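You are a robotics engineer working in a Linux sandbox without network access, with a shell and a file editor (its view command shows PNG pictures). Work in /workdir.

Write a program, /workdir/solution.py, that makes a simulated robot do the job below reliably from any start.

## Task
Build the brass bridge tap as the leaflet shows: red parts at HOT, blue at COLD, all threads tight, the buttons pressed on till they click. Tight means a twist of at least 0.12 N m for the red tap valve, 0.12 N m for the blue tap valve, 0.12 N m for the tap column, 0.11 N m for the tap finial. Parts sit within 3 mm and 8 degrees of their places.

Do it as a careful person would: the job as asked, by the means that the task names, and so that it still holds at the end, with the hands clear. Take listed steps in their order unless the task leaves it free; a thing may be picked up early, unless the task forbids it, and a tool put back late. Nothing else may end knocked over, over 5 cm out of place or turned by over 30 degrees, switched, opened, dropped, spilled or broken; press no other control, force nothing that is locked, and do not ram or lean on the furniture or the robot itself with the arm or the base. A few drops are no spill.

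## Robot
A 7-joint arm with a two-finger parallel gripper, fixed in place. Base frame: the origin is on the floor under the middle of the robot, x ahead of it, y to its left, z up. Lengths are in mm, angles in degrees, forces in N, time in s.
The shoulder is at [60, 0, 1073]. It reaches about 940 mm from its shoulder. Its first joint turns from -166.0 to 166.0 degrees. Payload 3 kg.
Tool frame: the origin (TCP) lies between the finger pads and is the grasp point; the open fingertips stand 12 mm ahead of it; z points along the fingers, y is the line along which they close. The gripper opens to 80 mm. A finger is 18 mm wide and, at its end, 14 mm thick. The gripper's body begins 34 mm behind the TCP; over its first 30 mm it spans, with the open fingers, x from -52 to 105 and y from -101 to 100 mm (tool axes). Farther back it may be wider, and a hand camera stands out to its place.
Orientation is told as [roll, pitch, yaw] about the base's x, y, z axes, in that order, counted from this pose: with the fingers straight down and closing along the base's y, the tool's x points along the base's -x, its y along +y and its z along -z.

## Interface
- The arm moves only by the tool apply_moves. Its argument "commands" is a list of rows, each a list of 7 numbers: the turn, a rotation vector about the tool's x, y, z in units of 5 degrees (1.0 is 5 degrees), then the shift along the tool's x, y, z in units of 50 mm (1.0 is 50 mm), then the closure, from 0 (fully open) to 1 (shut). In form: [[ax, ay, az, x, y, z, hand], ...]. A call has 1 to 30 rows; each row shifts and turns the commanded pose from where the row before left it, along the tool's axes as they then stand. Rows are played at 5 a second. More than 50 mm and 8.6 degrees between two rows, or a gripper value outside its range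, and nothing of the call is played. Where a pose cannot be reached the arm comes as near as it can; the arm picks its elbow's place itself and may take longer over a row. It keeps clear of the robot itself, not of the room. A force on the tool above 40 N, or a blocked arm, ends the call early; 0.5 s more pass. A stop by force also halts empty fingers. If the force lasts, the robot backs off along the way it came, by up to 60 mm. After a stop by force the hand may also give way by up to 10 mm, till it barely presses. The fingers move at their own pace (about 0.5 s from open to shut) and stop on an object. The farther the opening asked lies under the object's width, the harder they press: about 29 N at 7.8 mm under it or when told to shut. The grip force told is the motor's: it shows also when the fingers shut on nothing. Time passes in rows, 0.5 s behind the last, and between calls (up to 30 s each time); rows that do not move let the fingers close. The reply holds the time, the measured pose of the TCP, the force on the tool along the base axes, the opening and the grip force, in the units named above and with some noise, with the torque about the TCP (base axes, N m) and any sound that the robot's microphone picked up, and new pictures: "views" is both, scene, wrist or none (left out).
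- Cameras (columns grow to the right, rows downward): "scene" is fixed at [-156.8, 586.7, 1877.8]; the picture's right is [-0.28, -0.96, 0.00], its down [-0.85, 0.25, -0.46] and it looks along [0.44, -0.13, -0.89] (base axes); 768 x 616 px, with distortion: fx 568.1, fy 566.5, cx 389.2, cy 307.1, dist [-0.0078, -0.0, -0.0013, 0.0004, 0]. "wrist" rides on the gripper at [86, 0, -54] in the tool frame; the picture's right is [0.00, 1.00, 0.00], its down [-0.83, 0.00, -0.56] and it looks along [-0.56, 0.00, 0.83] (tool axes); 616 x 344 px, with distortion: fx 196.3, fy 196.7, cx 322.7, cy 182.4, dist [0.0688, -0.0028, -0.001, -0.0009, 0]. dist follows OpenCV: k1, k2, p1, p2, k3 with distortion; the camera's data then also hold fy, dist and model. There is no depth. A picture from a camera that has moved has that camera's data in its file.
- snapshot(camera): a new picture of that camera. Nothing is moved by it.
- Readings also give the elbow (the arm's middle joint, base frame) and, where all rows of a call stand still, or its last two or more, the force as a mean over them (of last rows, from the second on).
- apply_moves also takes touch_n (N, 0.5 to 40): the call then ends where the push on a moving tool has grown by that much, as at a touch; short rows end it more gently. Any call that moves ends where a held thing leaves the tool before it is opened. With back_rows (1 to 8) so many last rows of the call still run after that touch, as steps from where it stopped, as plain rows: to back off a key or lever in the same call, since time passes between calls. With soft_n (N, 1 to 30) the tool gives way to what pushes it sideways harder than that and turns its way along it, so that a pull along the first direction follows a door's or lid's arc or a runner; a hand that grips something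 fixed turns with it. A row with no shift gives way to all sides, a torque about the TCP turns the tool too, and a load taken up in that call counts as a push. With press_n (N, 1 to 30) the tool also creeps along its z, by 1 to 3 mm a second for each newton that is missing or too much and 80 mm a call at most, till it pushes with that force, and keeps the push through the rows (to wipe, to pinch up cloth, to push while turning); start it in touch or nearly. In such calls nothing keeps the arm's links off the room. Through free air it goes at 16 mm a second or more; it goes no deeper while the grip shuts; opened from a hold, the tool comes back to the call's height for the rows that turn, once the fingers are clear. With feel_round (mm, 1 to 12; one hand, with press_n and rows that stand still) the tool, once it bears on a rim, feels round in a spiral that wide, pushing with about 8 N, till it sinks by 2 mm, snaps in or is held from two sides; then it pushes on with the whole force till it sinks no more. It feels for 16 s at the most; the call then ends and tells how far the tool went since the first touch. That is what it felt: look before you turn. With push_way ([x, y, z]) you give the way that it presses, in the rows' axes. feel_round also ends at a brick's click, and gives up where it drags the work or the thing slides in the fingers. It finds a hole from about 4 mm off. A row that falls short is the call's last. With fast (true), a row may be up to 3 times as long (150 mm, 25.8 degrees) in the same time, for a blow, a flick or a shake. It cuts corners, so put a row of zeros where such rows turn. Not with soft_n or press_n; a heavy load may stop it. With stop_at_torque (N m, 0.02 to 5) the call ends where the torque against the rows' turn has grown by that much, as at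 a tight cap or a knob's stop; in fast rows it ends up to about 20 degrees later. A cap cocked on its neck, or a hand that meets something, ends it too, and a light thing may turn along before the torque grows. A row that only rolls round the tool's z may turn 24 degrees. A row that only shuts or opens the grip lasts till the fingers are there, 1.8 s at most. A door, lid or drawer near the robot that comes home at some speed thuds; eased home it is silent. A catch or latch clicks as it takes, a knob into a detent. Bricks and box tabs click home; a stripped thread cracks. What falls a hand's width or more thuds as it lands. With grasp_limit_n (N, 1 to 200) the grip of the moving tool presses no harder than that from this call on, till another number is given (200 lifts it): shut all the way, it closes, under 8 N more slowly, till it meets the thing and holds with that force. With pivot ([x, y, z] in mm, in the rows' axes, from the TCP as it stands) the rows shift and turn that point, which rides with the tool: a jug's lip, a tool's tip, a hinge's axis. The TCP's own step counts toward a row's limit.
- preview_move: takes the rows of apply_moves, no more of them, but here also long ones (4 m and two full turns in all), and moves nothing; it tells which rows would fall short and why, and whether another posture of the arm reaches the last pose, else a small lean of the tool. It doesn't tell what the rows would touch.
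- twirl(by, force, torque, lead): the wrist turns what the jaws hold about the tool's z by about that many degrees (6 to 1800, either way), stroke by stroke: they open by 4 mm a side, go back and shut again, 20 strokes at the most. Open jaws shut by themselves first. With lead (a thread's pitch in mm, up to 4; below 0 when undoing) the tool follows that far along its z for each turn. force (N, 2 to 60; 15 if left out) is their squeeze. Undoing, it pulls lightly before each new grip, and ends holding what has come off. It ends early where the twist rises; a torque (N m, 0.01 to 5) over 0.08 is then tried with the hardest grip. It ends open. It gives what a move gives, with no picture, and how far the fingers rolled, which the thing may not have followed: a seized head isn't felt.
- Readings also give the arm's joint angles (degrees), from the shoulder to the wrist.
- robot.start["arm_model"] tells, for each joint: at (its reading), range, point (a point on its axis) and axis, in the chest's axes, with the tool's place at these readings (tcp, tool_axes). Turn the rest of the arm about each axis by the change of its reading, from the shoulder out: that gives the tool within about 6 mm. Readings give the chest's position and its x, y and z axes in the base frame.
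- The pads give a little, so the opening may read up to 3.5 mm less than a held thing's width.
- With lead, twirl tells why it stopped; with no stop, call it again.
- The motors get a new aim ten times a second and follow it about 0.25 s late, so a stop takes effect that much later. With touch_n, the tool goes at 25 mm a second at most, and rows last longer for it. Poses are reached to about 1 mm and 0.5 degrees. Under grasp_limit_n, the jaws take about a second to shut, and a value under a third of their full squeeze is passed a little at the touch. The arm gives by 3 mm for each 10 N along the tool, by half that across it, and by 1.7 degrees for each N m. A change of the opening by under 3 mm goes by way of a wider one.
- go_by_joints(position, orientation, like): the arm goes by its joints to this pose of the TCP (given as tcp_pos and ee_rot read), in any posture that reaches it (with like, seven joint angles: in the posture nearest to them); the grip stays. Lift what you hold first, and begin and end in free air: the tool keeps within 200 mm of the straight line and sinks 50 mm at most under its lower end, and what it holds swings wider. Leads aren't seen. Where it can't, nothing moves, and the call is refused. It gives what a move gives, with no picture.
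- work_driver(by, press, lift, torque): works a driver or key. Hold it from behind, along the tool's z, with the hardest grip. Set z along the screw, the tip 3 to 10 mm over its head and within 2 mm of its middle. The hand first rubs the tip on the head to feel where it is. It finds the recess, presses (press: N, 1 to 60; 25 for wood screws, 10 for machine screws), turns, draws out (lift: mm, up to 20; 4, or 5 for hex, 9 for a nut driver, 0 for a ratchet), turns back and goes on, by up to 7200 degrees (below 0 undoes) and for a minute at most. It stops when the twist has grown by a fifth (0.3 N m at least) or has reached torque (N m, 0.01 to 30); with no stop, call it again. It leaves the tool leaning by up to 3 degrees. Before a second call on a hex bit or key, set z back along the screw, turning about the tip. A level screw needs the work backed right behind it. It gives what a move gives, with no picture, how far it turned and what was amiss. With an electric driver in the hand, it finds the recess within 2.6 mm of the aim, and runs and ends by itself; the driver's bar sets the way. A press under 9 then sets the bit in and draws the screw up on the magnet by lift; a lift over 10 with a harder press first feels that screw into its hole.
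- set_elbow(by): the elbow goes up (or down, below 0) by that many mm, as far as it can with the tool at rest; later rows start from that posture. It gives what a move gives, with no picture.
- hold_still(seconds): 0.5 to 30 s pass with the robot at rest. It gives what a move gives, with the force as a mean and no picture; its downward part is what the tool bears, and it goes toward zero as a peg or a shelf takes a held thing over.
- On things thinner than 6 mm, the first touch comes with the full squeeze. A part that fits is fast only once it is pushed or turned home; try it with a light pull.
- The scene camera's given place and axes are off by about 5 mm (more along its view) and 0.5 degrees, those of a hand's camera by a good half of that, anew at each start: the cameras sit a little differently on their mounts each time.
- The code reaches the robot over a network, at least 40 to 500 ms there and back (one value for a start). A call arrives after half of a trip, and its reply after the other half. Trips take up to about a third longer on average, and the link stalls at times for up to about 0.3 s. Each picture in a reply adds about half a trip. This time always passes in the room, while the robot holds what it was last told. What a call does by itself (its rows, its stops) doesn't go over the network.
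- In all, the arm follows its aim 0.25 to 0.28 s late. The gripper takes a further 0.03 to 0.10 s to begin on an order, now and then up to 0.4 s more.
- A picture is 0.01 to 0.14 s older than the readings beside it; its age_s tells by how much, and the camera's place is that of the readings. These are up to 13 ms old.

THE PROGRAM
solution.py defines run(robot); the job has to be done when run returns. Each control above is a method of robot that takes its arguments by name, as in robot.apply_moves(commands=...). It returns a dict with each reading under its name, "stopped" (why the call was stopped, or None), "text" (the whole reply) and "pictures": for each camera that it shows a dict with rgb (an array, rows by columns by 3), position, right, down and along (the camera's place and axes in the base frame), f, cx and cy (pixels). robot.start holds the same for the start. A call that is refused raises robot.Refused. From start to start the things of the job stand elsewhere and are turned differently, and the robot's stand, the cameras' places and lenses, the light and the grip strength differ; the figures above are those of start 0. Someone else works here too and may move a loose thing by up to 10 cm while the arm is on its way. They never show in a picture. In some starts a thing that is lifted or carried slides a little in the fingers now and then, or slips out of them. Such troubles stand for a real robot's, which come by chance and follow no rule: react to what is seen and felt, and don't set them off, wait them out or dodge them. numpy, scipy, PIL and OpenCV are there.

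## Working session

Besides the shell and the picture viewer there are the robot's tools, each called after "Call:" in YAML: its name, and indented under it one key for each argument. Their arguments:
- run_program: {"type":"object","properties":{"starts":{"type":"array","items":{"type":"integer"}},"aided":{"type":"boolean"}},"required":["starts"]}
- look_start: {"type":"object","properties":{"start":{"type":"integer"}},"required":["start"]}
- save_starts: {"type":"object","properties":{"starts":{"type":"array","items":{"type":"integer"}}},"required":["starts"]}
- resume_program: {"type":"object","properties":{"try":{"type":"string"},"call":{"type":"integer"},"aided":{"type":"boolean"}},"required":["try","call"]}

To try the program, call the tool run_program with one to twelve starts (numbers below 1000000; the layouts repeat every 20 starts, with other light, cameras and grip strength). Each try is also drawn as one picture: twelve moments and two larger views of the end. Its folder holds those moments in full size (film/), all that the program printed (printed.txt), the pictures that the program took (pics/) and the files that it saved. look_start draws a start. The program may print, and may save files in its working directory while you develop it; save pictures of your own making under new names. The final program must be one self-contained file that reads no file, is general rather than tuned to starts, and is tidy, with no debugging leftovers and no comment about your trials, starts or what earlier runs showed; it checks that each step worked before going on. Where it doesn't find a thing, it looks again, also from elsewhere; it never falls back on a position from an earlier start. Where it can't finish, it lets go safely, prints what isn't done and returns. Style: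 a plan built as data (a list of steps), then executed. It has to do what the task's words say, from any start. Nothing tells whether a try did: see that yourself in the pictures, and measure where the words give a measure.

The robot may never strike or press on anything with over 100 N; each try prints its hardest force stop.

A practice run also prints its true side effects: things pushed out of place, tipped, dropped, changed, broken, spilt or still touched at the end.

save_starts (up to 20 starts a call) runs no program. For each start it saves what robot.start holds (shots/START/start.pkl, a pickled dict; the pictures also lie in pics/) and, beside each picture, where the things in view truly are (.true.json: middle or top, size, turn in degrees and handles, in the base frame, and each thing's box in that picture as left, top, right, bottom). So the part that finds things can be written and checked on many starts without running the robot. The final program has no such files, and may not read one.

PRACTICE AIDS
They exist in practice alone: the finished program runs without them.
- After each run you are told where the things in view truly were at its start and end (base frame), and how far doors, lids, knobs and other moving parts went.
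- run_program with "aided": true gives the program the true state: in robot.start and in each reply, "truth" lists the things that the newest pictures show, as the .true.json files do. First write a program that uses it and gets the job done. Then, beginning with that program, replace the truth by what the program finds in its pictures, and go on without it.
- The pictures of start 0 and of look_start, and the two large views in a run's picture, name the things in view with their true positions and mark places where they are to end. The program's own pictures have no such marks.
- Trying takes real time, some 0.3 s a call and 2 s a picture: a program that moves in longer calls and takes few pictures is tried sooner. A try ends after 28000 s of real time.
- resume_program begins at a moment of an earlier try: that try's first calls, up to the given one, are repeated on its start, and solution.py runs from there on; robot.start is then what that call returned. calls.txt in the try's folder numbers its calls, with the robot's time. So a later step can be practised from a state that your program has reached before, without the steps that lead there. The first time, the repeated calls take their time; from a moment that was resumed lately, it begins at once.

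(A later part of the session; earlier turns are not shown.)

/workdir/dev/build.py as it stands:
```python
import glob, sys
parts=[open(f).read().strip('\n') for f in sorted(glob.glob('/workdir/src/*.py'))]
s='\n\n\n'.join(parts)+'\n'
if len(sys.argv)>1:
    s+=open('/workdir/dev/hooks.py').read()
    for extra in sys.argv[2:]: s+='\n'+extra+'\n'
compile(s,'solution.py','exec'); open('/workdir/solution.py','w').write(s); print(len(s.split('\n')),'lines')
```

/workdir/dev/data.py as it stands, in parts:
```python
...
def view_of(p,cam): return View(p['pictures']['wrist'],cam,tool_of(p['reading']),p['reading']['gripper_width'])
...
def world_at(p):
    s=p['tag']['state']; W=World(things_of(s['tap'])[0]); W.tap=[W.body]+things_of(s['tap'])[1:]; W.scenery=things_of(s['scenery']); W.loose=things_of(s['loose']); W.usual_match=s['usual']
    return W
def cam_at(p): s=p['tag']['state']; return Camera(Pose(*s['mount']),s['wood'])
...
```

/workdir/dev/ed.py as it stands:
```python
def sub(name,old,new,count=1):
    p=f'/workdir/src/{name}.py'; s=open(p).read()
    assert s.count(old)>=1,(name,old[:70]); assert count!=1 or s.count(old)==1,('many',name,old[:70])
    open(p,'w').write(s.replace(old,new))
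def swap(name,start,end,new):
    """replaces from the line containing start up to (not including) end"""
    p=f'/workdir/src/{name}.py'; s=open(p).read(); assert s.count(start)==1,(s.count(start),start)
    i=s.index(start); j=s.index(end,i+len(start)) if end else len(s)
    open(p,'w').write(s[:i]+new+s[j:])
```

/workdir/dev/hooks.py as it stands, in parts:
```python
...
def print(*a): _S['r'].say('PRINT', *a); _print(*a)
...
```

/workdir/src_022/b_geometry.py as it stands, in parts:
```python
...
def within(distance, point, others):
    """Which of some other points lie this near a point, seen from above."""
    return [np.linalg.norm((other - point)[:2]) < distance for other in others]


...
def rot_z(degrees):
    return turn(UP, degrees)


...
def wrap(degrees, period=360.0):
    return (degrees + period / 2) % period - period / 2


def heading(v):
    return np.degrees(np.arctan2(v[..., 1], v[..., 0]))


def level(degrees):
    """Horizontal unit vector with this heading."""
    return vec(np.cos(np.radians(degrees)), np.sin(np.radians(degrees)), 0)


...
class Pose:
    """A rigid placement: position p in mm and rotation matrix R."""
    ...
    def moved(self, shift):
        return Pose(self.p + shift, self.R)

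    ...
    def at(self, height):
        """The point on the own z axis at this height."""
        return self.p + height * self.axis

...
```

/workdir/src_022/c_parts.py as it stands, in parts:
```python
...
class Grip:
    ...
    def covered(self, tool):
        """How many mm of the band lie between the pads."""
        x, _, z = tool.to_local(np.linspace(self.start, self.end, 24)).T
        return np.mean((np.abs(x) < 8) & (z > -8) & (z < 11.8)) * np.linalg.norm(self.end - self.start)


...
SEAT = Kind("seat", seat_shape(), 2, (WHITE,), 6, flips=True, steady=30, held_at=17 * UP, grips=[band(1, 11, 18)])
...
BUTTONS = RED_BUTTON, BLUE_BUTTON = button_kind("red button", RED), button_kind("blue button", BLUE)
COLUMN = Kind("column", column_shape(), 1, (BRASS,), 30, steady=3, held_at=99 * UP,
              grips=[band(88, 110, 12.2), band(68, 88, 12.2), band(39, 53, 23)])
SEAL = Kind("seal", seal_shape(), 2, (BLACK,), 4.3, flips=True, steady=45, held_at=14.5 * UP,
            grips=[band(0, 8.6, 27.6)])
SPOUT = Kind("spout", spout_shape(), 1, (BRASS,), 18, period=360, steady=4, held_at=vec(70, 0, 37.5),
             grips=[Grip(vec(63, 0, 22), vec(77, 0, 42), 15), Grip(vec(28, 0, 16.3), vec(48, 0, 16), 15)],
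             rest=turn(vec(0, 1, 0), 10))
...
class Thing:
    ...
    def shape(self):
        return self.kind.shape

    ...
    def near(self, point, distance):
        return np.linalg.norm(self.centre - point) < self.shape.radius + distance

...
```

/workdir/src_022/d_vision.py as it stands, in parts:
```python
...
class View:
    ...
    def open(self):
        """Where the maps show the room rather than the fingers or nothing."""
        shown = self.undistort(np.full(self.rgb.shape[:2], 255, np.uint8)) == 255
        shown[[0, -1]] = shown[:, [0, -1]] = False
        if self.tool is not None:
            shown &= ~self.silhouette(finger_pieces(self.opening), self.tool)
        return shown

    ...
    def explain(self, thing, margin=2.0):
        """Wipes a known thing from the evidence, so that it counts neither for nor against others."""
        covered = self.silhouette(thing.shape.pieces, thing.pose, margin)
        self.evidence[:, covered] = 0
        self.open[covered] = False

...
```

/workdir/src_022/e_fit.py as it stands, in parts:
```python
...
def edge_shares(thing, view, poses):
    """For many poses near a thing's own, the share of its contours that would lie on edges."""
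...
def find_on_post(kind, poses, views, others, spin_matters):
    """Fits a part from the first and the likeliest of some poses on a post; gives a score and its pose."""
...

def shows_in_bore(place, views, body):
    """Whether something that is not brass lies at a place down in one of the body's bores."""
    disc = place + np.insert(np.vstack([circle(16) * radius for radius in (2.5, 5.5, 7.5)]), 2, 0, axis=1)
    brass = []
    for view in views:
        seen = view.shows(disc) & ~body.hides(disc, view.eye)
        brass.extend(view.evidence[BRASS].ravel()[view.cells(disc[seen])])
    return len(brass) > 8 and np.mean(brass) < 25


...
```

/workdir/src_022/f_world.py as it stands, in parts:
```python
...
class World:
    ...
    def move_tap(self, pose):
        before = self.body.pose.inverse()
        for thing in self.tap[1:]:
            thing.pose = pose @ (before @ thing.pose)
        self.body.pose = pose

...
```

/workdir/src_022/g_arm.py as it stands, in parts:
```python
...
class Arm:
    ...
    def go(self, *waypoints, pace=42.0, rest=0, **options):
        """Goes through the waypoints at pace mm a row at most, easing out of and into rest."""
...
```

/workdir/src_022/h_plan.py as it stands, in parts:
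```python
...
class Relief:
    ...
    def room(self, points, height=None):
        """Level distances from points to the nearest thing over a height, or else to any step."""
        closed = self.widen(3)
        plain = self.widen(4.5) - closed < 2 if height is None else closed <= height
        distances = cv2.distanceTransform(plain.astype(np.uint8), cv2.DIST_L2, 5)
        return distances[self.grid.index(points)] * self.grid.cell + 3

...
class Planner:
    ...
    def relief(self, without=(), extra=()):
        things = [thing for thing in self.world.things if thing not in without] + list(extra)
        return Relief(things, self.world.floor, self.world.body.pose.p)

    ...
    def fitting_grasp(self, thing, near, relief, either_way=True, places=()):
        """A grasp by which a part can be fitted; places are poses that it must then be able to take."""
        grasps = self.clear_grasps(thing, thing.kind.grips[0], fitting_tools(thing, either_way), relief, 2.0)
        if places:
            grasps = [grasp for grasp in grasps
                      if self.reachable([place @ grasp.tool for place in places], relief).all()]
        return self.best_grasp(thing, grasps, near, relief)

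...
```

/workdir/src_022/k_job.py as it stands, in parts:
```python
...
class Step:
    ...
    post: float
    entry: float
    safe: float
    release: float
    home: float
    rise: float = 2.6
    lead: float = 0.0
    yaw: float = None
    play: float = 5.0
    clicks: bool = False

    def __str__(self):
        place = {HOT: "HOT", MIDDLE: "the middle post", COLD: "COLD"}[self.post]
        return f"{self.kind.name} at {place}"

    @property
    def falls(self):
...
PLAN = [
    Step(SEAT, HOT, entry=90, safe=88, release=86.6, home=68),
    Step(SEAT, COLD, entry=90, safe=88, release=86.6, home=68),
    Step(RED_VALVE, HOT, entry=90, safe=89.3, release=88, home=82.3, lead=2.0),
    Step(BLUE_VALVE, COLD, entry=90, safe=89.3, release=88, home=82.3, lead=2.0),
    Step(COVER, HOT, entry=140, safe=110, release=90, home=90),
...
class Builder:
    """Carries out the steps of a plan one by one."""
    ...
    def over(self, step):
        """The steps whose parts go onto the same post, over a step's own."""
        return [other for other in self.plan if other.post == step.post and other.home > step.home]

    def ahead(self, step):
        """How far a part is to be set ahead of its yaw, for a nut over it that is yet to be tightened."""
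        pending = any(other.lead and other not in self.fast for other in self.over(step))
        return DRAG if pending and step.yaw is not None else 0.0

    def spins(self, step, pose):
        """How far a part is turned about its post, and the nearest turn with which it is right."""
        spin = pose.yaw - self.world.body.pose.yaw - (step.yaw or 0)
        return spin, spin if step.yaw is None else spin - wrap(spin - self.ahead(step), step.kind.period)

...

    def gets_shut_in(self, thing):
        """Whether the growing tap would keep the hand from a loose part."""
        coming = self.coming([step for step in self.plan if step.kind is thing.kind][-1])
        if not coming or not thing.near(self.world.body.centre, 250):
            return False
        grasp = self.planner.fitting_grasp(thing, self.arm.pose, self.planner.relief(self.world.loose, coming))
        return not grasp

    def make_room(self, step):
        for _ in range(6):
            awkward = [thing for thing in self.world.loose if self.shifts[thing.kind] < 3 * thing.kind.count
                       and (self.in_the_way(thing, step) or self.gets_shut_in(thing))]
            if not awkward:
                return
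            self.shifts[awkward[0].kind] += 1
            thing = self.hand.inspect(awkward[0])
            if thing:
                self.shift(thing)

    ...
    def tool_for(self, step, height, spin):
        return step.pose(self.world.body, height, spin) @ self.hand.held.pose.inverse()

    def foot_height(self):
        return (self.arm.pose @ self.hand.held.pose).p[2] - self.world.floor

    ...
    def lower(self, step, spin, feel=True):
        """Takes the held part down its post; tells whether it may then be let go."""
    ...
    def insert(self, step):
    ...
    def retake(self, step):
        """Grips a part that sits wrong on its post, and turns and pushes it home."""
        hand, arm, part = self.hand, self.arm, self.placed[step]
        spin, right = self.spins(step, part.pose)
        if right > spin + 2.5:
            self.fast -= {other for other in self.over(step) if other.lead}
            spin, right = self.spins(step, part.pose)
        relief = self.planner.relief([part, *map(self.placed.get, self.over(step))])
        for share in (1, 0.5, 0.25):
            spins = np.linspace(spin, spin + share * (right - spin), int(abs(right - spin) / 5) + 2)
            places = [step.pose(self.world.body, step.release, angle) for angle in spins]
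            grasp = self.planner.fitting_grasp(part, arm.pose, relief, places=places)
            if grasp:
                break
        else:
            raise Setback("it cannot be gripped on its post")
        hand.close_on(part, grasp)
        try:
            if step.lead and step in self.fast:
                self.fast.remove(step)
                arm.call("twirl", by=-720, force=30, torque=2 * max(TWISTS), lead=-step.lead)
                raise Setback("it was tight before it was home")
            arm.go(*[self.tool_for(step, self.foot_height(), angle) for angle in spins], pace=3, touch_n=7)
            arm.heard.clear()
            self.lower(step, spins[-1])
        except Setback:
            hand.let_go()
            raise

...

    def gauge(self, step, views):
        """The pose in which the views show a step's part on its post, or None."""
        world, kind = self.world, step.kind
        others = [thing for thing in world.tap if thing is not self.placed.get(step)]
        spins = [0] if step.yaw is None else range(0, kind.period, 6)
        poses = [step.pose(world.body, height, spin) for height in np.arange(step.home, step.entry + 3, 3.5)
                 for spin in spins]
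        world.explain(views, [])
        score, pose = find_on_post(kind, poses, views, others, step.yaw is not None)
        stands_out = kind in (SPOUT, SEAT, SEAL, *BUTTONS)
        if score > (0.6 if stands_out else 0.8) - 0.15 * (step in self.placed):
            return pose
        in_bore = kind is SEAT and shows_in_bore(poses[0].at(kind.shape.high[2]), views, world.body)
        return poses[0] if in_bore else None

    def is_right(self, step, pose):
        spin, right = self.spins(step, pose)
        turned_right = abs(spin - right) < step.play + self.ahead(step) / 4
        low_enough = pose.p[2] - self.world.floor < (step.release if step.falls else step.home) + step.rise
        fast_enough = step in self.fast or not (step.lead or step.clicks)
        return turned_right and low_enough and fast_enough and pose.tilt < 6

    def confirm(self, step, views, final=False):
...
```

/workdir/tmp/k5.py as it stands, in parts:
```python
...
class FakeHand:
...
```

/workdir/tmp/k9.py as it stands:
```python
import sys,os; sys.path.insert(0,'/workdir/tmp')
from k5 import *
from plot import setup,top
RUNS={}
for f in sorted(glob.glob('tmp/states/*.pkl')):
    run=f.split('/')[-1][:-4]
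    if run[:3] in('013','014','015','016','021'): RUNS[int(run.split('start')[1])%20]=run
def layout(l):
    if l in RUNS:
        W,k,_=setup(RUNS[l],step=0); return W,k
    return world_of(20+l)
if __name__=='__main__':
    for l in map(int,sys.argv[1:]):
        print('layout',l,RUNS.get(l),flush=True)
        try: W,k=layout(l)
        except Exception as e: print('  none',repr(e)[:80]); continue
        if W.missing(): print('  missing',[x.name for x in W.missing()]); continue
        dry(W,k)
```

View /workdir/tmp/o1.png

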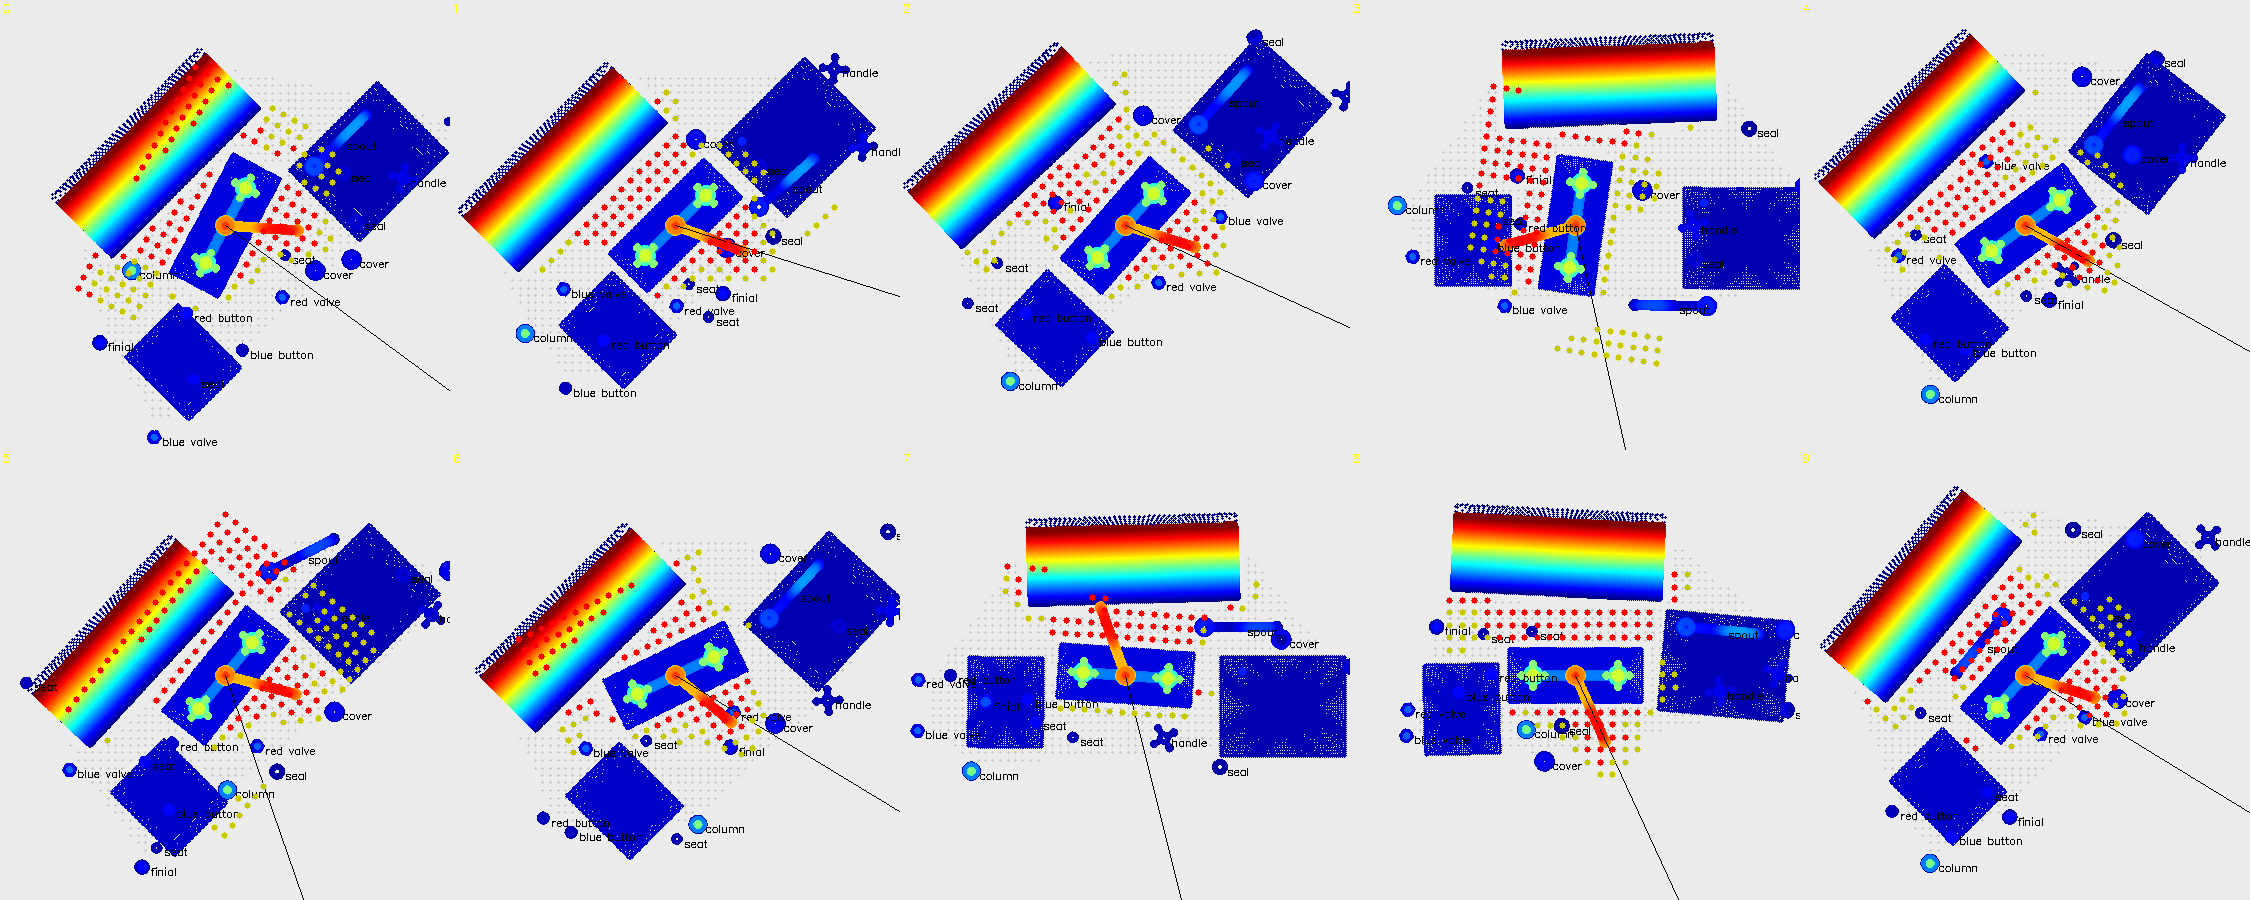

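View /workdir/tmp/o2.png

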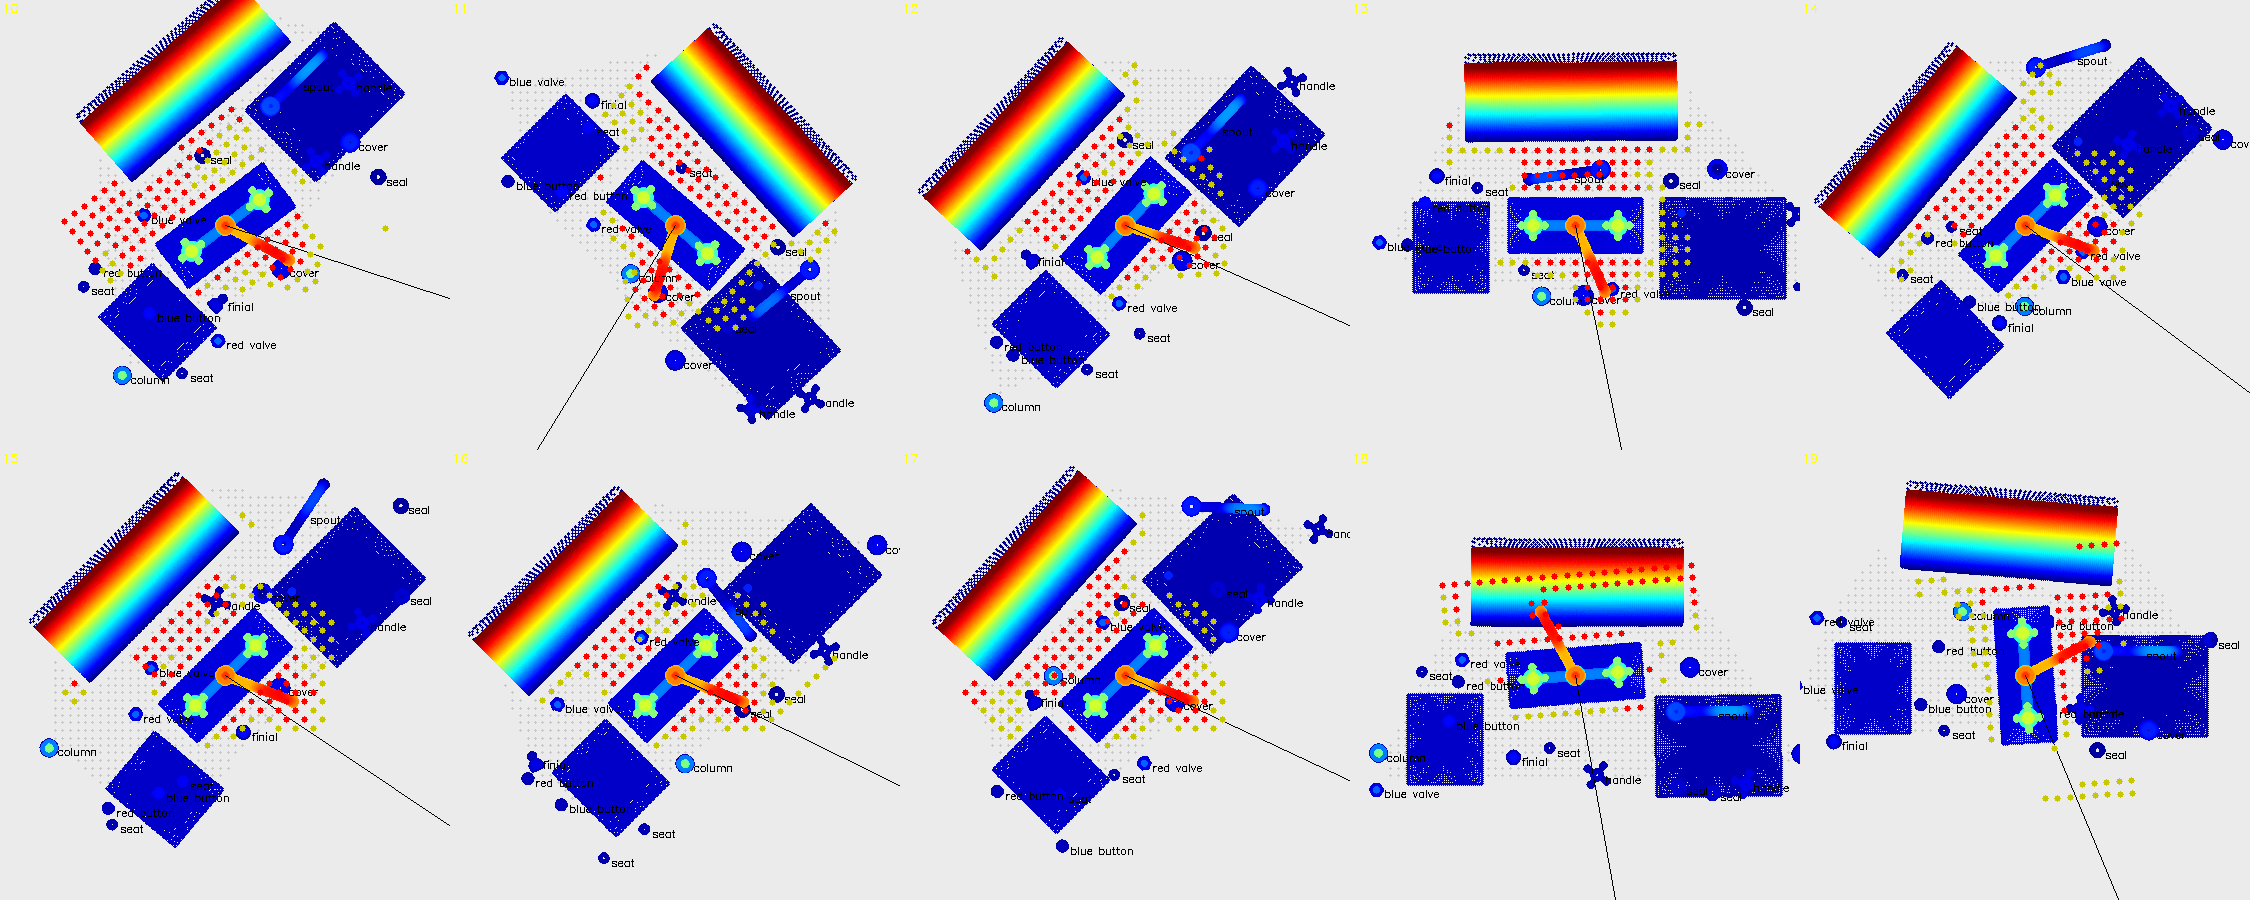

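```bash
cd /workdir && export OMP_NUM_THREADS=1; (timeout 570 python tmp/k9.py 0 1 2 3 4 5 6 7 8 9 > tmp/k9a_old.txt 2>&1 & timeout 570 python tmp/k9.py 10 11 12 13 14 15 16 17 18 19 > tmp/k9b_old.txt 2>&1; wait); cat tmp/k9a_old.txt tmp/k9b_old.txt | cut -c1-150
```

```text
layout 0 013_start40
     shift column r=852 tilt 0 cost 1 lean 20 at [ -1.  -2. 105.] -> lean 20 tilt 0 r=717 moved 178 cpu 1.0
     shift red button r=718 tilt 0 cost 0 lean 4 at [ 0.  0. 14.] -> lean 4 tilt 0 r=563 moved 161 cpu 0.8
    spout at the middle post spin 369.0 cpu 0
     shift finial r=866 tilt 0 cost 3 lean 20 at [ 0. -0. 16.] -> lean 20 tilt 0 r=663 moved 205 cpu 0.9
layout 1 021_start61
     shift finial r=451 tilt 0 cost 1 lean 0 at [ 0.  0. 15.] -> lean 0 tilt 0 r=628 moved 401 cpu 0.9
     shift seal r=380 tilt 0 cost 3 lean 0 at [ 0.  0. 14.] -> lean 0 tilt 0 r=523 moved 294 cpu 0.9
     shift seal r=477 tilt 0 cost 3 lean 0 at [ 0.  0. 14.] -> lean 0 tilt 0 r=609 moved 178 cpu 1.1
     shift seat r=521 tilt 0 cost 3 lean 20 at [ 0.  0. 17.] -> lean 20 tilt 0 r=633 moved 171 cpu 0.9
     shift handle r=372 tilt 35 cost 3 lean 17 at [ 2.  2. 18.] -> lean 44 tilt 8 r=501 moved 181 cpu 1.1
     shift column r=846 tilt 0 cost 1 lean 20 at [ -1.  -2. 105.] -> lean 20 tilt 0 r=661 moved 186 cpu 1.0
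layout 2 014_start42
     shift finial r=720 tilt 0 cost 1 lean 0 at [ 0.  0. 15.] -> lean 0 tilt 0 r=652 moved 261 cpu 1.0
     shift seat r=842 tilt 0 cost 2 lean 12 at [-0. -0. 16.] -> lean 12 tilt 0 r=503 moved 772 cpu 1.1
     shift seal r=669 tilt 46 cost 3 lean 26 at [-6. -1. 11.] -> lean 8 tilt 12 r=594 moved 87 cpu 1.0
layout 3 021_start43
     shift finial r=662 tilt 0 cost 1 lean 0 at [ 0.  0. 15.] -> lean 0 tilt 0 r=502 moved 296 cpu 1.0
     shift cover r=690 tilt 180 cost 64 lean 56 at [ 2.  4. -1.] -> lean 32 tilt 92 r=606 moved 98 cpu 0.9
     shift cover r=606 tilt 92 cost 5 lean 56 at [ 3.  6. 13.] -> lean 28 tilt 8 r=565 moved 49 cpu 0.9
layout 4 016_start44
     shift finial r=508 tilt 0 cost 1 lean 0 at [ 0.  0. 15.] -> lean 0 tilt 0 r=671 moved 186 cpu 1.0
     shift red valve r=823 tilt 0 cost 2 lean 12 at [ 1. -1. 52.] -> lean 12 tilt 0 r=709 moved 391 cpu 1.1
     shift seal r=448 tilt 0 cost 3 lean 0 at [ 0.  0. 14.] -> lean 0 tilt 0 r=481 moved 134 cpu 0.9
     shift seat r=804 tilt 0 cost 1 lean 4 at [-0. -0. 14.] -> lean 4 tilt 0 r=542 moved 598 cpu 1.1
layout 5 016_start65
     shift red button r=485 tilt 94 cost 73 lean 23 at [-9.  6. 11.] -> lean 52 tilt 64 r=440 moved 92 cpu 0.9
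     shift red button r=440 tilt 64 cost 10 lean 30 at [-8.  6. 13.] -> lean 28 tilt 8 r=633 moved 526 cpu 1.2
     shift handle r=685 tilt 17 cost 5 lean 13 at [ 3. -0. 19.] -> lean 12 tilt 0 r=671 moved 81 cpu 1.5
    spout at the middle post spin 39.0 cpu 0
layout 6 016_start46
     shift finial r=519 tilt 0 cost 1 lean 0 at [ 0.  0. 15.] -> lean 0 tilt 0 r=676 moved 228 cpu 0.9
     shift seat r=583 tilt 0 cost 3 lean 28 at [ 0.  0. 17.] -> lean 28 tilt 0 r=492 moved 466 cpu 0.9
     shift red button r=852 tilt 0 cost 3 lean 28 at [-0. -0. 17.] -> lean 28 tilt 0 r=446 moved 554 cpu 0.9
layout 7 021_start67
     shift spout r=659 tilt 10 cost 1 lean 11 at [68. -0. 42.] -> lean 11 tilt 0 r=523 moved 186 cpu 1.5
     shift cover r=652 tilt 180 cost 64 lean 56 at [-1.  5. -1.] -> lean 32 tilt 92 r=685 moved 25 cpu 1.0
     shift cover r=685 tilt 92 cost 5 lean 56 at [-2.  7. 13.] -> lean 28 tilt 8 r=440 moved 457 cpu 0.9
     shift seal r=652 tilt 42 cost 7 lean 31 at [-3.  8. 14.] -> lean 8 tilt 4 r=594 moved 74 cpu 0.9
layout 8 015_start48
     shift column r=607 tilt 0 cost 0 lean 0 at [ 0.  0. 99.] -> lean 0 tilt 0 r=687 moved 123 cpu 0.9
     shift seal r=573 tilt 0 cost 3 lean 0 at [ 0.  0. 14.] -> lean 0 tilt 0 r=573 moved 256 cpu 0.9
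     shift seat r=813 tilt 0 cost 1 lean 4 at [-0.  0. 14.] -> lean 4 tilt 0 r=491 moved 403 cpu 1.1
     shift red valve r=800 tilt 0 cost 2 lean 4 at [-0. -0. 48.] -> lean 4 tilt 0 r=781 moved 662 cpu 1.0
     shift red button r=738 tilt 0 cost 2 lean 12 at [-1.  1. 16.] -> lean 12 tilt 0 r=556 moved 444 cpu 1.1
     shift finial r=880 tilt 0 cost 4 lean 28 at [-0.  0. 17.] -> lean 28 tilt 0 r=562 moved 317 cpu 1.3
layout 9 021_start89
     slide spout [ 111. -142.    0.]
     shift spout r=690 tilt 10 cost 0 lean 10 at [70.  0. 38.] -> lean 10 tilt 0 r=566 moved 209 cpu 1.0
     shift seal r=580 tilt 0 cost 3 lean 0 at [ 0.  0. 14.] -> lean 0 tilt 0 r=665 moved 470 cpu 0.9
layout 10 021_start90
     shift spout r=652 tilt 5 cost 0 lean 4 at [69.  0. 38.] -> lean 1 tilt 0 r=625 moved 27 cpu 1.1
     shift finial r=598 tilt 103 cost 55 lean 21 at [-7.  9.  0.] -> lean 48 tilt 44 r=534 moved 559 cpu 0.8
     shift seal r=711 tilt 0 cost 3 lean 0 at [ 0.  0. 14.] -> lean 0 tilt 0 r=561 moved 240 cpu 0.7
     shift red valve r=600 tilt 0 cost 2 lean 4 at [ 0.  0. 48.] -> lean 4 tilt 0 r=684 moved 89 cpu 0.7
     shift seat r=870 tilt 0 cost 4 lean 20 at [ 1. -2. 16.] -> lean 20 tilt 0 r=468 moved 500 cpu 0.7
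     shift red button r=851 tilt 0 cost 3 lean 28 at [-0. -0. 17.] -> lean 28 tilt 0 r=684 moved 207 cpu 1.0
     shift column r=798 tilt 0 cost 0 lean 12 at [  0.  -0. 100.] -> lean 12 tilt 0 r=714 moved 127 cpu 0.8
layout 11 016_start51
     shift seal r=782 tilt 0 cost 3 lean 0 at [ 0.  0. 14.] -> lean 0 tilt 0 r=625 moved 262 cpu 0.7
     shift seal r=604 tilt 0 cost 3 lean 0 at [ 0.  0. 14.] -> lean 0 tilt 0 r=587 moved 84 cpu 0.7
     shift seat r=803 tilt 0 cost 1 lean 4 at [-0.  0. 14.] -> lean 4 tilt 0 r=707 moved 121 cpu 0.8
     shift blue valve r=882 tilt 0 cost 2 lean 36 at [-3.  2. 20.] -> lean 36 tilt 0 r=591 moved 349 cpu 1.2
     shift cover r=555 tilt 0 cost 0 lean 12 at [-1.  0. 16.] -> lean 12 tilt 0 r=586 moved 205 cpu 1.1
     shift finial r=857 tilt 0 cost 3 lean 20 at [-0.  0. 16.] -> lean 20 tilt 0 r=586 moved 272 cpu 0.8
layout 12 021_start32
     shift finial r=751 tilt 103 cost 47 lean 13 at [-11.  -5.   3.] -> lean 48 tilt 44 r=668 moved 182 cpu 0.9
     shift seal r=443 tilt 0 cost 3 lean 0 at [ 0.  0. 14.] -> lean 0 tilt 0 r=660 moved 272 cpu 0.9
     shift seal r=677 tilt 0 cost 3 lean 0 at [ 0.  0. 14.] -> lean 0 tilt 0 r=660 moved 62 cpu 0.9
     shift finial r=668 tilt 44 cost 3 lean 33 at [-6. -3. 13.] -> lean 8 tilt 4 r=699 moved 44 cpu 0.9
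     shift column r=809 tilt 0 cost 0 lean 12 at [  0.  -0. 100.] -> lean 12 tilt 0 r=469 moved 681 cpu 1.0
layout 13 021_start53
     shift seat r=737 tilt 0 cost 3 lean 0 at [ 0.  0. 17.] -> lean 0 tilt 0 r=655 moved 137 cpu 1.1
     slide spout [-15. 143.   0.]
    seat at HOT spin 75.0 cpu 29
     shift seat r=549 tilt 0 cost 2 lean 4 at [ 4. -1. 14.] -> lean 4 tilt 0 r=619 moved 148 cpu 1.2
     shift cover r=721 tilt 180 cost 64 lean 56 at [-2.  4. -2.] -> lean 32 tilt 92 r=605 moved 127 cpu 1.0
     shift cover r=605 tilt 92 cost 5 lean 56 at [-3.  6. 13.] -> lean 28 tilt 8 r=569 moved 50 cpu 1.0
     shift blue button r=716 tilt 0 cost 5 lean 20 at [-0.  3. 16.] -> lean 20 tilt 0 r=655 moved 89 cpu 0.9
layout 14 021_start34
     shift column r=565 tilt 0 cost 0 lean 0 at [ 0.  0. 99.] -> lean 0 tilt 0 r=677 moved 167 cpu 1.0
     shift seal r=600 tilt 0 cost 3 lean 0 at [ 0.  0. 14.] -> lean 0 tilt 0 r=564 moved 74 cpu 1.0
     shift blue button r=670 tilt 0 cost 4 lean 4 at [ 3. -3. 14.] -> lean 4 tilt 0 r=611 moved 507 cpu 1.0
     shift seat r=815 tilt 0 cost 2 lean 4 at [-3. -3. 14.] -> lean 4 tilt 0 r=690 moved 565 cpu 1.0
     shift spout r=841 tilt 10 cost 4 lean 21 at [70. -2. 38.] -> lean 21 tilt 0 r=657 moved 195 cpu 1.1
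layout 15 021_start75
     shift cover r=624 tilt 180 cost 66 lean 32 at [ 0.  0. -4.] -> lean 48 tilt 100 r=574 moved 154 cpu 1.6
     shift handle r=675 tilt 0 cost 1 lean 20 at [ 1. -1. 16.] -> lean 16 tilt 4 r=522 moved 220 cpu 1.7
     shift finial r=482 tilt 0 cost 1 lean 0 at [ 0.  0. 15.] -> lean 0 tilt 0 r=481 moved 44 cpu 1.6
     shift cover r=574 tilt 100 cost 10 lean 24 at [ 4.  4. 10.] -> lean 48 tilt 28 r=590 moved 43 cpu 1.1
     shift red button r=710 tilt 180 cost 68 lean 48 at [-5.  5. -1.] -> lean 28 tilt 104 r=561 moved 157 cpu 1.0
     shift red button r=561 tilt 104 cost 15 lean 52 at [-7.  7. 10.] -> lean 28 tilt 24 r=647 moved 112 cpu 1.0
     shift column r=843 tilt 0 cost 1 lean 20 at [  1.  -2. 105.] -> lean 20 tilt 0 r=595 moved 252 cpu 1.1
layout 16 021_start36
     shift spout r=535 tilt 10 cost 1 lean 19 at [67.  1. 43.] -> lean 19 tilt 0 r=483 moved 164 cpu 1.4
     shift handle r=630 tilt 0 cost 1 lean 12 at [-1.  1. 16.] -> lean 12 tilt 0 r=631 moved 383 cpu 1.4
     shift seal r=346 tilt 0 cost 3 lean 0 at [ 0.  0. 14.] -> lean 0 tilt 0 r=663 moved 360 cpu 1.5
     shift seal r=389 tilt 0 cost 3 lean 0 at [ 0.  0. 14.] -> lean 0 tilt 0 r=621 moved 297 cpu 1.0
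     shift handle r=342 tilt 0 cost 3 lean 4 at [-0. -0. 17.] -> lean 4 tilt 0 r=599 moved 499 cpu 0.9
     shift finial r=770 tilt 105 cost 48 lean 13 at [-5. -3.  9.] -> lean 48 tilt 44 r=631 moved 144 cpu 1.4
     shift finial r=631 tilt 44 cost 3 lean 33 at [-6. -3. 13.] -> lean 8 tilt 4 r=599 moved 42 cpu 1.2
layout 17 021_start37
     shift column r=765 tilt 0 cost 0 lean 0 at [ 0.  0. 99.] -> lean 0 tilt 0 r=652 moved 360 cpu 1.0
     shift finial r=790 tilt 104 cost 48 lean 17 at [-9. -4.  4.] -> lean 48 tilt 44 r=752 moved 147 cpu 1.4
     shift seal r=711 tilt 0 cost 3 lean 0 at [ 0.  0. 14.] -> lean 0 tilt 0 r=600 moved 268 cpu 1.4
     shift finial r=752 tilt 44 cost 1 lean 44 at [ 0.  0. 15.] -> lean 0 tilt 0 r=556 moved 629 cpu 1.1
     shift red button r=830 tilt 0 cost 2 lean 12 at [ 1. -1. 16.] -> lean 12 tilt 0 r=689 moved 142 cpu 0.9
     shift spout r=708 tilt 1 cost 0 lean 1 at [70.  0. 38.] -> lean 10 tilt 0 r=577 moved 175 cpu 1.5
layout 18 014_start38
layout 19 021_start39
     shift handle r=463 tilt 28 cost 6 lean 27 at [ 1. -5. 18.] -> lean 32 tilt 12 r=476 moved 197 cpu 1.1
    seat at HOT SETBACK there is no way to grasp the red button
    seat at HOT SETBACK there is no way to grasp the red button
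    seat at HOT SETBACK there is no way to grasp the red button
FAILED seat at HOT
```

```bash
cd /workdir && cat > tmp/e1.py <<'E'
import sys; sys.path.insert(0,'dev')
from ed import *
swap('k_job','    def gets_shut_in(','    def make_room(','''    def gets_shut_in(self, thing):
        """Whether the growing tap would keep the hand from a loose part, or leave it little room."""
        coming = self.coming([step for step in self.plan if step.kind is thing.kind][-1])
        if not coming or not thing.near(self.world.body.centre, 280):
            return False
        margin = 55 * level(heading(thing.centre - self.world.body.centre))
        coming += [Thing(part.kind, part.pose.moved(margin)) for part in coming if part.kind in (COLUMN, SPOUT)]
        return not self.planner.fitting_grasp(thing, self.arm.pose, self.planner.relief(self.world.loose, coming))

''')
sub('k_job','''    def ahead(self, step):''','''    def covered(self, step):
        return any(other in self.placed for other in self.over(step))

    def ahead(self, step):''')
sub('k_job','''            arm.go(*[self.tool_for(step, self.foot_height(), angle) for angle in spins], pace=3, touch_n=7)
            arm.heard.clear()
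            self.lower(step, spins[-1])
''','''            arm.go(*[self.tool_for(step, self.foot_height(), angle) for angle in spins], pace=3, touch_n=7)
            part.pose = arm.pose @ hand.held.pose
            arm.heard.clear()
            if not self.covered(step):
                self.lower(step, spins[-1])
''')
swap('k_job','    def gauge(','    def is_right(','''    def gauge(self, step, views):
        """The pose in which the views show a step's part on its post, or None.

        A single view does not tell a turn far from the one that the part was left with.
        """
        world, kind, part = self.world, step.kind, self.placed.get(step)
        others = [thing for thing in world.tap if thing is not part]
        spin = self.spins(step, part.pose)[0] if part else 0
        turned = [0] if step.yaw is None else range(0, kind.period, 6) if len(views) > 1 else (0, -6, 6)
        poses = [step.pose(world.body, height, spin + angle) for height in np.arange(step.home, step.entry + 3, 3.5)
                 for angle in turned]
        world.explain(views, [])
        score, pose = find_on_post(kind, poses, views, others, step.yaw is not None)
        stands_out = kind in (SPOUT, SEAT, SEAL, *BUTTONS)
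        if score < (0.6 if stands_out else 0.8) - 0.15 * bool(part):
            in_bore = kind is SEAT and shows_in_bore(poses[0].at(kind.shape.high[2]), views, world.body)
            return poses[0] if in_bore else None
        if self.covered(step):
            pose = step.pose(world.body, step.home, self.spins(step, pose)[0])
        return pose if step.yaw is None else best_turn(Thing(kind, pose), views)

''')
sub('e_fit','''def shows_in_bore(''','''def best_turn(thing, views):
    """A thing's pose, turned a little about its own axis to where its contours best lie on edges."""
    poses = [thing.pose @ Pose(R=rot_z(angle)) for angle in np.arange(-7, 7.1, 0.25)]
    shares = sum(edge_shares(thing, view, poses) for view in views)
    return poses[ndimage.gaussian_filter1d(shares, 2).argmax()]


def shows_in_bore(''')
sub('k_job','    play: float = 5.0','    play: float = 4.0')
E
python tmp/e1.py && python dev/build.py dev >/dev/null; cat > tmp/y7.py <<'E'
import sys,glob; sys.path.insert(0,'/workdir/tmp')
from k5 import *
import collections
C=pickle.load(open(sys.argv[1],'rb'))
for c in C:
    p=c['g'][-1]; W=world_at(p); W.move_tap(Pose(*c['body'])); cam=cam_at(p); views=[view_of(q,cam) for q in c['g']]
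    H=FakeHand.__new__(FakeHand); H.world=W; H.arm=None; H.planner=None
    B=Builder(H,PLAN); s=PLAN[c['step']]; me=W.tap[c['me']]
    for t in W.tap[1:]:
        k=min([x for x in PLAN if x.kind is t.kind],key=lambda x:np.linalg.norm(x.pose(W.body,x.home).p-t.pose.p)); B.placed[k]=t
    if c['by']=='withdraw': me.pose=s.pose(W.body,s.home,c['true']+np.random.uniform(-2,2))
    pose=B.gauge(s,views)
    print(c['run'],c['n'],c['by'],s.kind.name,round(c['true'],1),'None' if pose is None else round(wrap(B.spins(s,pose)[0]-c['true'],s.kind.period),1),'None' if pose is None else round(pose.p[2]-W.floor-s.home,1),flush=True)
E
export OMP_NUM_THREADS=1; (python tmp/y7.py tmp/ga.pkl > tmp/y7a.txt &  python tmp/y7.py tmp/gb.pkl > tmp/y7b.txt; wait); cat tmp/y7a.txt tmp/y7b.txt | python -c "
import sys,numpy as np,collections
D=collections.defaultdict(list)
for l in sys.stdin:
    a=l.split()
    if a[5]=='None' or abs(float(a[5]))>1.6: print(l.strip())
    if a[5]!='None': D[a[2],a[3]].append(float(a[5]))
for k,v in D.items(): print(k,len(v),np.mean(v).round(2),np.percentile(np.abs(v),[50,90,100]))
"
```

```text
021_start36 275 withdraw handle 0.0 -1.8 -0.5
021_start36 466 disturbed handle -1.0 3.1 0.0
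021_start43 396 disturbed handle 0.0 2.7 0.0
021_start53 254 withdraw handle 0.0 2.2 -0.3
021_start53 276 withdraw handle 0.0 2.2 0.1
021_start61 442 disturbed handle 0.0 2.5 0.0
021_start61 442 disturbed handle 0.0 2.1 0.0
021_start61 452 disturbed handle 0.0 1.7 0.0
021_start67 263 withdraw handle -1.0 1.9 -0.7
021_start67 472 disturbed handle 0.0 -3.0 0.0
021_start67 472 disturbed handle 0.0 4.6 0.0
021_start67 480 disturbed handle 0.0 -3.9 -0.0
021_start67 489 disturbed handle 0.0 -1.7 0.0
021_start67 489 disturbed handle 0.0 -2.2 0.0
021_start75 524 disturbed handle 0.0 -2.8 0.0
021_start75 541 disturbed handle 0.0 -2.4 0.0
022_start49 445 disturbed handle 0.0 2.5 0.0
022_start50 542 disturbed handle 0.0 -1.7 0.0
022_start62 209 withdraw handle 0.0 2.9 0.0
022_start62 699 disturbed handle 1.0 -1.8 0.0
022_start64 471 disturbed handle -1.0 -3.3 0.0
022_start66 437 disturbed handle 1.0 -2.7 0.0
022_start68 545 disturbed handle 0.0 2.2 0.0
022_start68 545 disturbed handle 0.0 -5.0 0.0
022_start68 570 disturbed handle 0.0 2.1 0.0
022_start68 597 disturbed handle 0.0 2.0 0.0
022_start72 496 disturbed handle 0.0 -2.4 0.0
022_start72 496 disturbed handle 0.0 -5.1 0.0
022_start72 504 disturbed handle 0.0 -2.5 0.0
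022_start72 504 disturbed handle 0.0 -2.4 0.0
022_start74 516 disturbed handle 1.0 2.2 0.0
022_start77 475 disturbed handle 0.0 -2.1 -0.0
022_start79 239 withdraw handle -1.0 -1.9 -1.0
('withdraw', 'handle') 46 0.25 [1.05 1.85 2.9 ]
('withdraw', 'spout') 47 -0.23 [0.4  0.68 1.1 ]
('examine', 'spout') 35 -0.08 [0.5 1.1 1.6]
('disturbed', 'handle') 72 -0.48 [1.3  2.79 5.1 ]
('disturbed', 'spout') 36 -0.02 [0.3  0.85 1.  ]
```

```bash
cd /workdir && python - <<'E'
import sys; sys.path.insert(0,'dev')
from ed import *
sub('k_job','        return pose if step.yaw is None else best_turn(Thing(kind, pose), views)','        return best_turn(Thing(kind, pose), views) if kind is SPOUT else pose')
E
python dev/build.py dev >/dev/null; diff -r src src_022 | head -120; export OMP_NUM_THREADS=1; (timeout 550 python tmp/k9.py 0 1 2 3 4 5 6 7 8 9 > tmp/k9a.txt 2>&1 & timeout 550 python tmp/k9.py 10 11 12 13 14 15 16 17 18 > tmp/k9b.txt 2>&1; wait); for f in tmp/k9a_old.txt tmp/k9a.txt tmp/k9b_old.txt tmp/k9b.txt; do awk '/^layout/{printf "\n%s:",$2} /shift/{printf " %s",$2} /slide/{printf " SLIDE"} /SETBACK|FAILED|IMPASSE|NO PUT/{printf " [%s]",$0}' $f; echo; done
```

```text
diff -r src/e_fit.py src_022/e_fit.py
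250,256d249
< def best_turn(thing, views):
<     """A thing's pose, turned a little about its own axis to where its contours best lie on edges."""
<     poses = [thing.pose @ Pose(R=rot_z(angle)) for angle in np.arange(-7, 7.1, 0.25)]
<     shares = sum(edge_shares(thing, view, poses) for view in views)
<     return poses[ndimage.gaussian_filter1d(shares, 2).argmax()]
< 
< 
diff -r src/k_job.py src_022/k_job.py
27c27
<     play: float = 4.0
---
>     play: float = 5.0
114,116d113
<     def covered(self, step):
<         return any(other in self.placed for other in self.over(step))
< 
143c140
<         """Whether the growing tap would keep the hand from a loose part, or leave it little room."""
---
>         """Whether the growing tap would keep the hand from a loose part."""
145c142
<         if not coming or not thing.near(self.world.body.centre, 280):
---
>         if not coming or not thing.near(self.world.body.centre, 250):
147,149c144,145
<         margin = 55 * level(heading(thing.centre - self.world.body.centre))
<         coming += [Thing(part.kind, part.pose.moved(margin)) for part in coming if part.kind in (COLUMN, SPOUT)]
<         return not self.planner.fitting_grasp(thing, self.arm.pose, self.planner.relief(self.world.loose, coming))
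---
>         grasp = self.planner.fitting_grasp(thing, self.arm.pose, self.planner.relief(self.world.loose, coming))
>         return not grasp
296d291
<             part.pose = arm.pose @ hand.held.pose
298,299c293
<             if not self.covered(step):
<                 self.lower(step, spins[-1])
---
>             self.lower(step, spins[-1])
348,357c342,347
<         """The pose in which the views show a step's part on its post, or None.
< 
<         A single view does not tell a turn far from the one that the part was left with.
<         """
<         world, kind, part = self.world, step.kind, self.placed.get(step)
<         others = [thing for thing in world.tap if thing is not part]
<         spin = self.spins(step, part.pose)[0] if part else 0
<         turned = [0] if step.yaw is None else range(0, kind.period, 6) if len(views) > 1 else (0, -6, 6)
<         poses = [step.pose(world.body, height, spin + angle) for height in np.arange(step.home, step.entry + 3, 3.5)
<                  for angle in turned]
---
>         """The pose in which the views show a step's part on its post, or None."""
>         world, kind = self.world, step.kind
>         others = [thing for thing in world.tap if thing is not self.placed.get(step)]
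>         spins = [0] if step.yaw is None else range(0, kind.period, 6)
>         poses = [step.pose(world.body, height, spin) for height in np.arange(step.home, step.entry + 3, 3.5)
>                  for spin in spins]
361,366c351,354
<         if score < (0.6 if stands_out else 0.8) - 0.15 * bool(part):
<             in_bore = kind is SEAT and shows_in_bore(poses[0].at(kind.shape.high[2]), views, world.body)
<             return poses[0] if in_bore else None
<         if self.covered(step):
<             pose = step.pose(world.body, step.home, self.spins(step, pose)[0])
<         return best_turn(Thing(kind, pose), views) if kind is SPOUT else pose
---
>         if score > (0.6 if stands_out else 0.8) - 0.15 * (step in self.placed):
>             return pose
>         in_bore = kind is SEAT and shows_in_bore(poses[0].at(kind.shape.high[2]), views, world.body)
>         return poses[0] if in_bore else None

0: column red finial
1: finial seal seal seat handle column
2: finial seat seal
3: finial cover cover
4: finial red seal seat
5: red red handle
6: finial seat red
7: spout cover cover seal
8: column seal seat red red finial
9: SLIDE spout seal

0: column seal seal red finial
1: finial seal seal seat handle column
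2: finial seal seat seal
3: finial cover cover
4: finial red seal seat seal
5: seal red red handle seal
6: finial seat red
7: spout cover cover seal
8: column seal [    seat at HOT SETBACK there is no way to grasp the finial] [    seat at HOT SETBACK there is no way to grasp the finial] [    seat at HOT SETBACK there is no way to grasp the finial] [FAILED seat at HOT]
9: SLIDE spout seal

10: spout finial seal red seat red column
11: seal seal seat blue cover finial
12: finial seal seal finial column
13: seat SLIDE seat cover cover blue
14: column seal blue seat spout
15: cover handle finial cover red red column
16: spout handle seal seal handle finial finial
17: column finial seal finial red spout
18:
19: handle [    seat at HOT SETBACK there is no way to grasp the red button] [    seat at HOT SETBACK there is no way to grasp the red button] [    seat at HOT SETBACK there is no way to grasp the red button] [FAILED seat at HOT]

10: spout finial red seal red seat column
11: finial seal seal seat blue cover
12: finial seal seal finial seal column
13: seat SLIDE seal seat cover cover blue
14: spout column seal seat blue seal column seal column seal handle
15: cover handle finial finial cover red red column
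16: spout handle seal seal seal handle finial finial
17: column finial seal seal finial finial red spout
18:
```

```bash
cd /workdir && python - <<'E'
import sys; sys.path.insert(0,'dev')
from ed import *
swap('k_job','    def gets_shut_in(','    def make_room(','''    def gets_shut_in(self, thing):
        """Whether the growing tap would keep the hand from a loose part, or one that is easily moved has little room."""
        coming = self.coming([step for step in self.plan if step.kind is thing.kind][-1])
        if not coming or not thing.near(self.world.body.centre, 250):
            return False
        if not thing.kind.topples and not any(within(25, thing.centre, self.planner.used_spots[thing.kind])):
            margin = 55 * level(heading(thing.centre - self.world.body.centre))
            coming += [Thing(part.kind, part.pose.moved(margin)) for part in coming if part.kind in (COLUMN, SPOUT)]
        return not self.planner.fitting_grasp(thing, self.arm.pose, self.planner.relief(self.world.loose, coming))

''')
E
python dev/build.py dev >/dev/null; export OMP_NUM_THREADS=1; (timeout 550 python tmp/k9.py 0 1 2 3 4 5 6 7 8 9 > tmp/k9a.txt 2>&1 & timeout 550 python tmp/k9.py 10 11 12 13 14 15 16 17 18 > tmp/k9b.txt 2>&1; wait); for f in tmp/k9a.txt tmp/k9b.txt; do awk '/^layout/{printf "\n%s:",$2} /shift/{printf " %s",$2} /slide/{printf " SLIDE"} /SETBACK|FAILED|IMPASSE|NO PUT/{printf " [%s]",$0}' $f; done
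```

```text
0: column seal seal red finial
1: finial seal seal seat handle column
2: finial seal seat seal
3: finial cover cover
4: finial red seal seat
5: seal red red handle seal
6: finial seat red
7: spout cover cover seal
8: column seal seat red red finial
9: SLIDE spout seal
10: spout finial seal red seat red column
11: seal seal seat blue cover finial
12: finial seal seal finial column
13: seat SLIDE seal seat cover cover blue
14: column seal blue seat spout
15: cover handle finial cover red red column
16: spout handle seal seal handle finial finial
17: column finial seal seal finial red spout
18:
```

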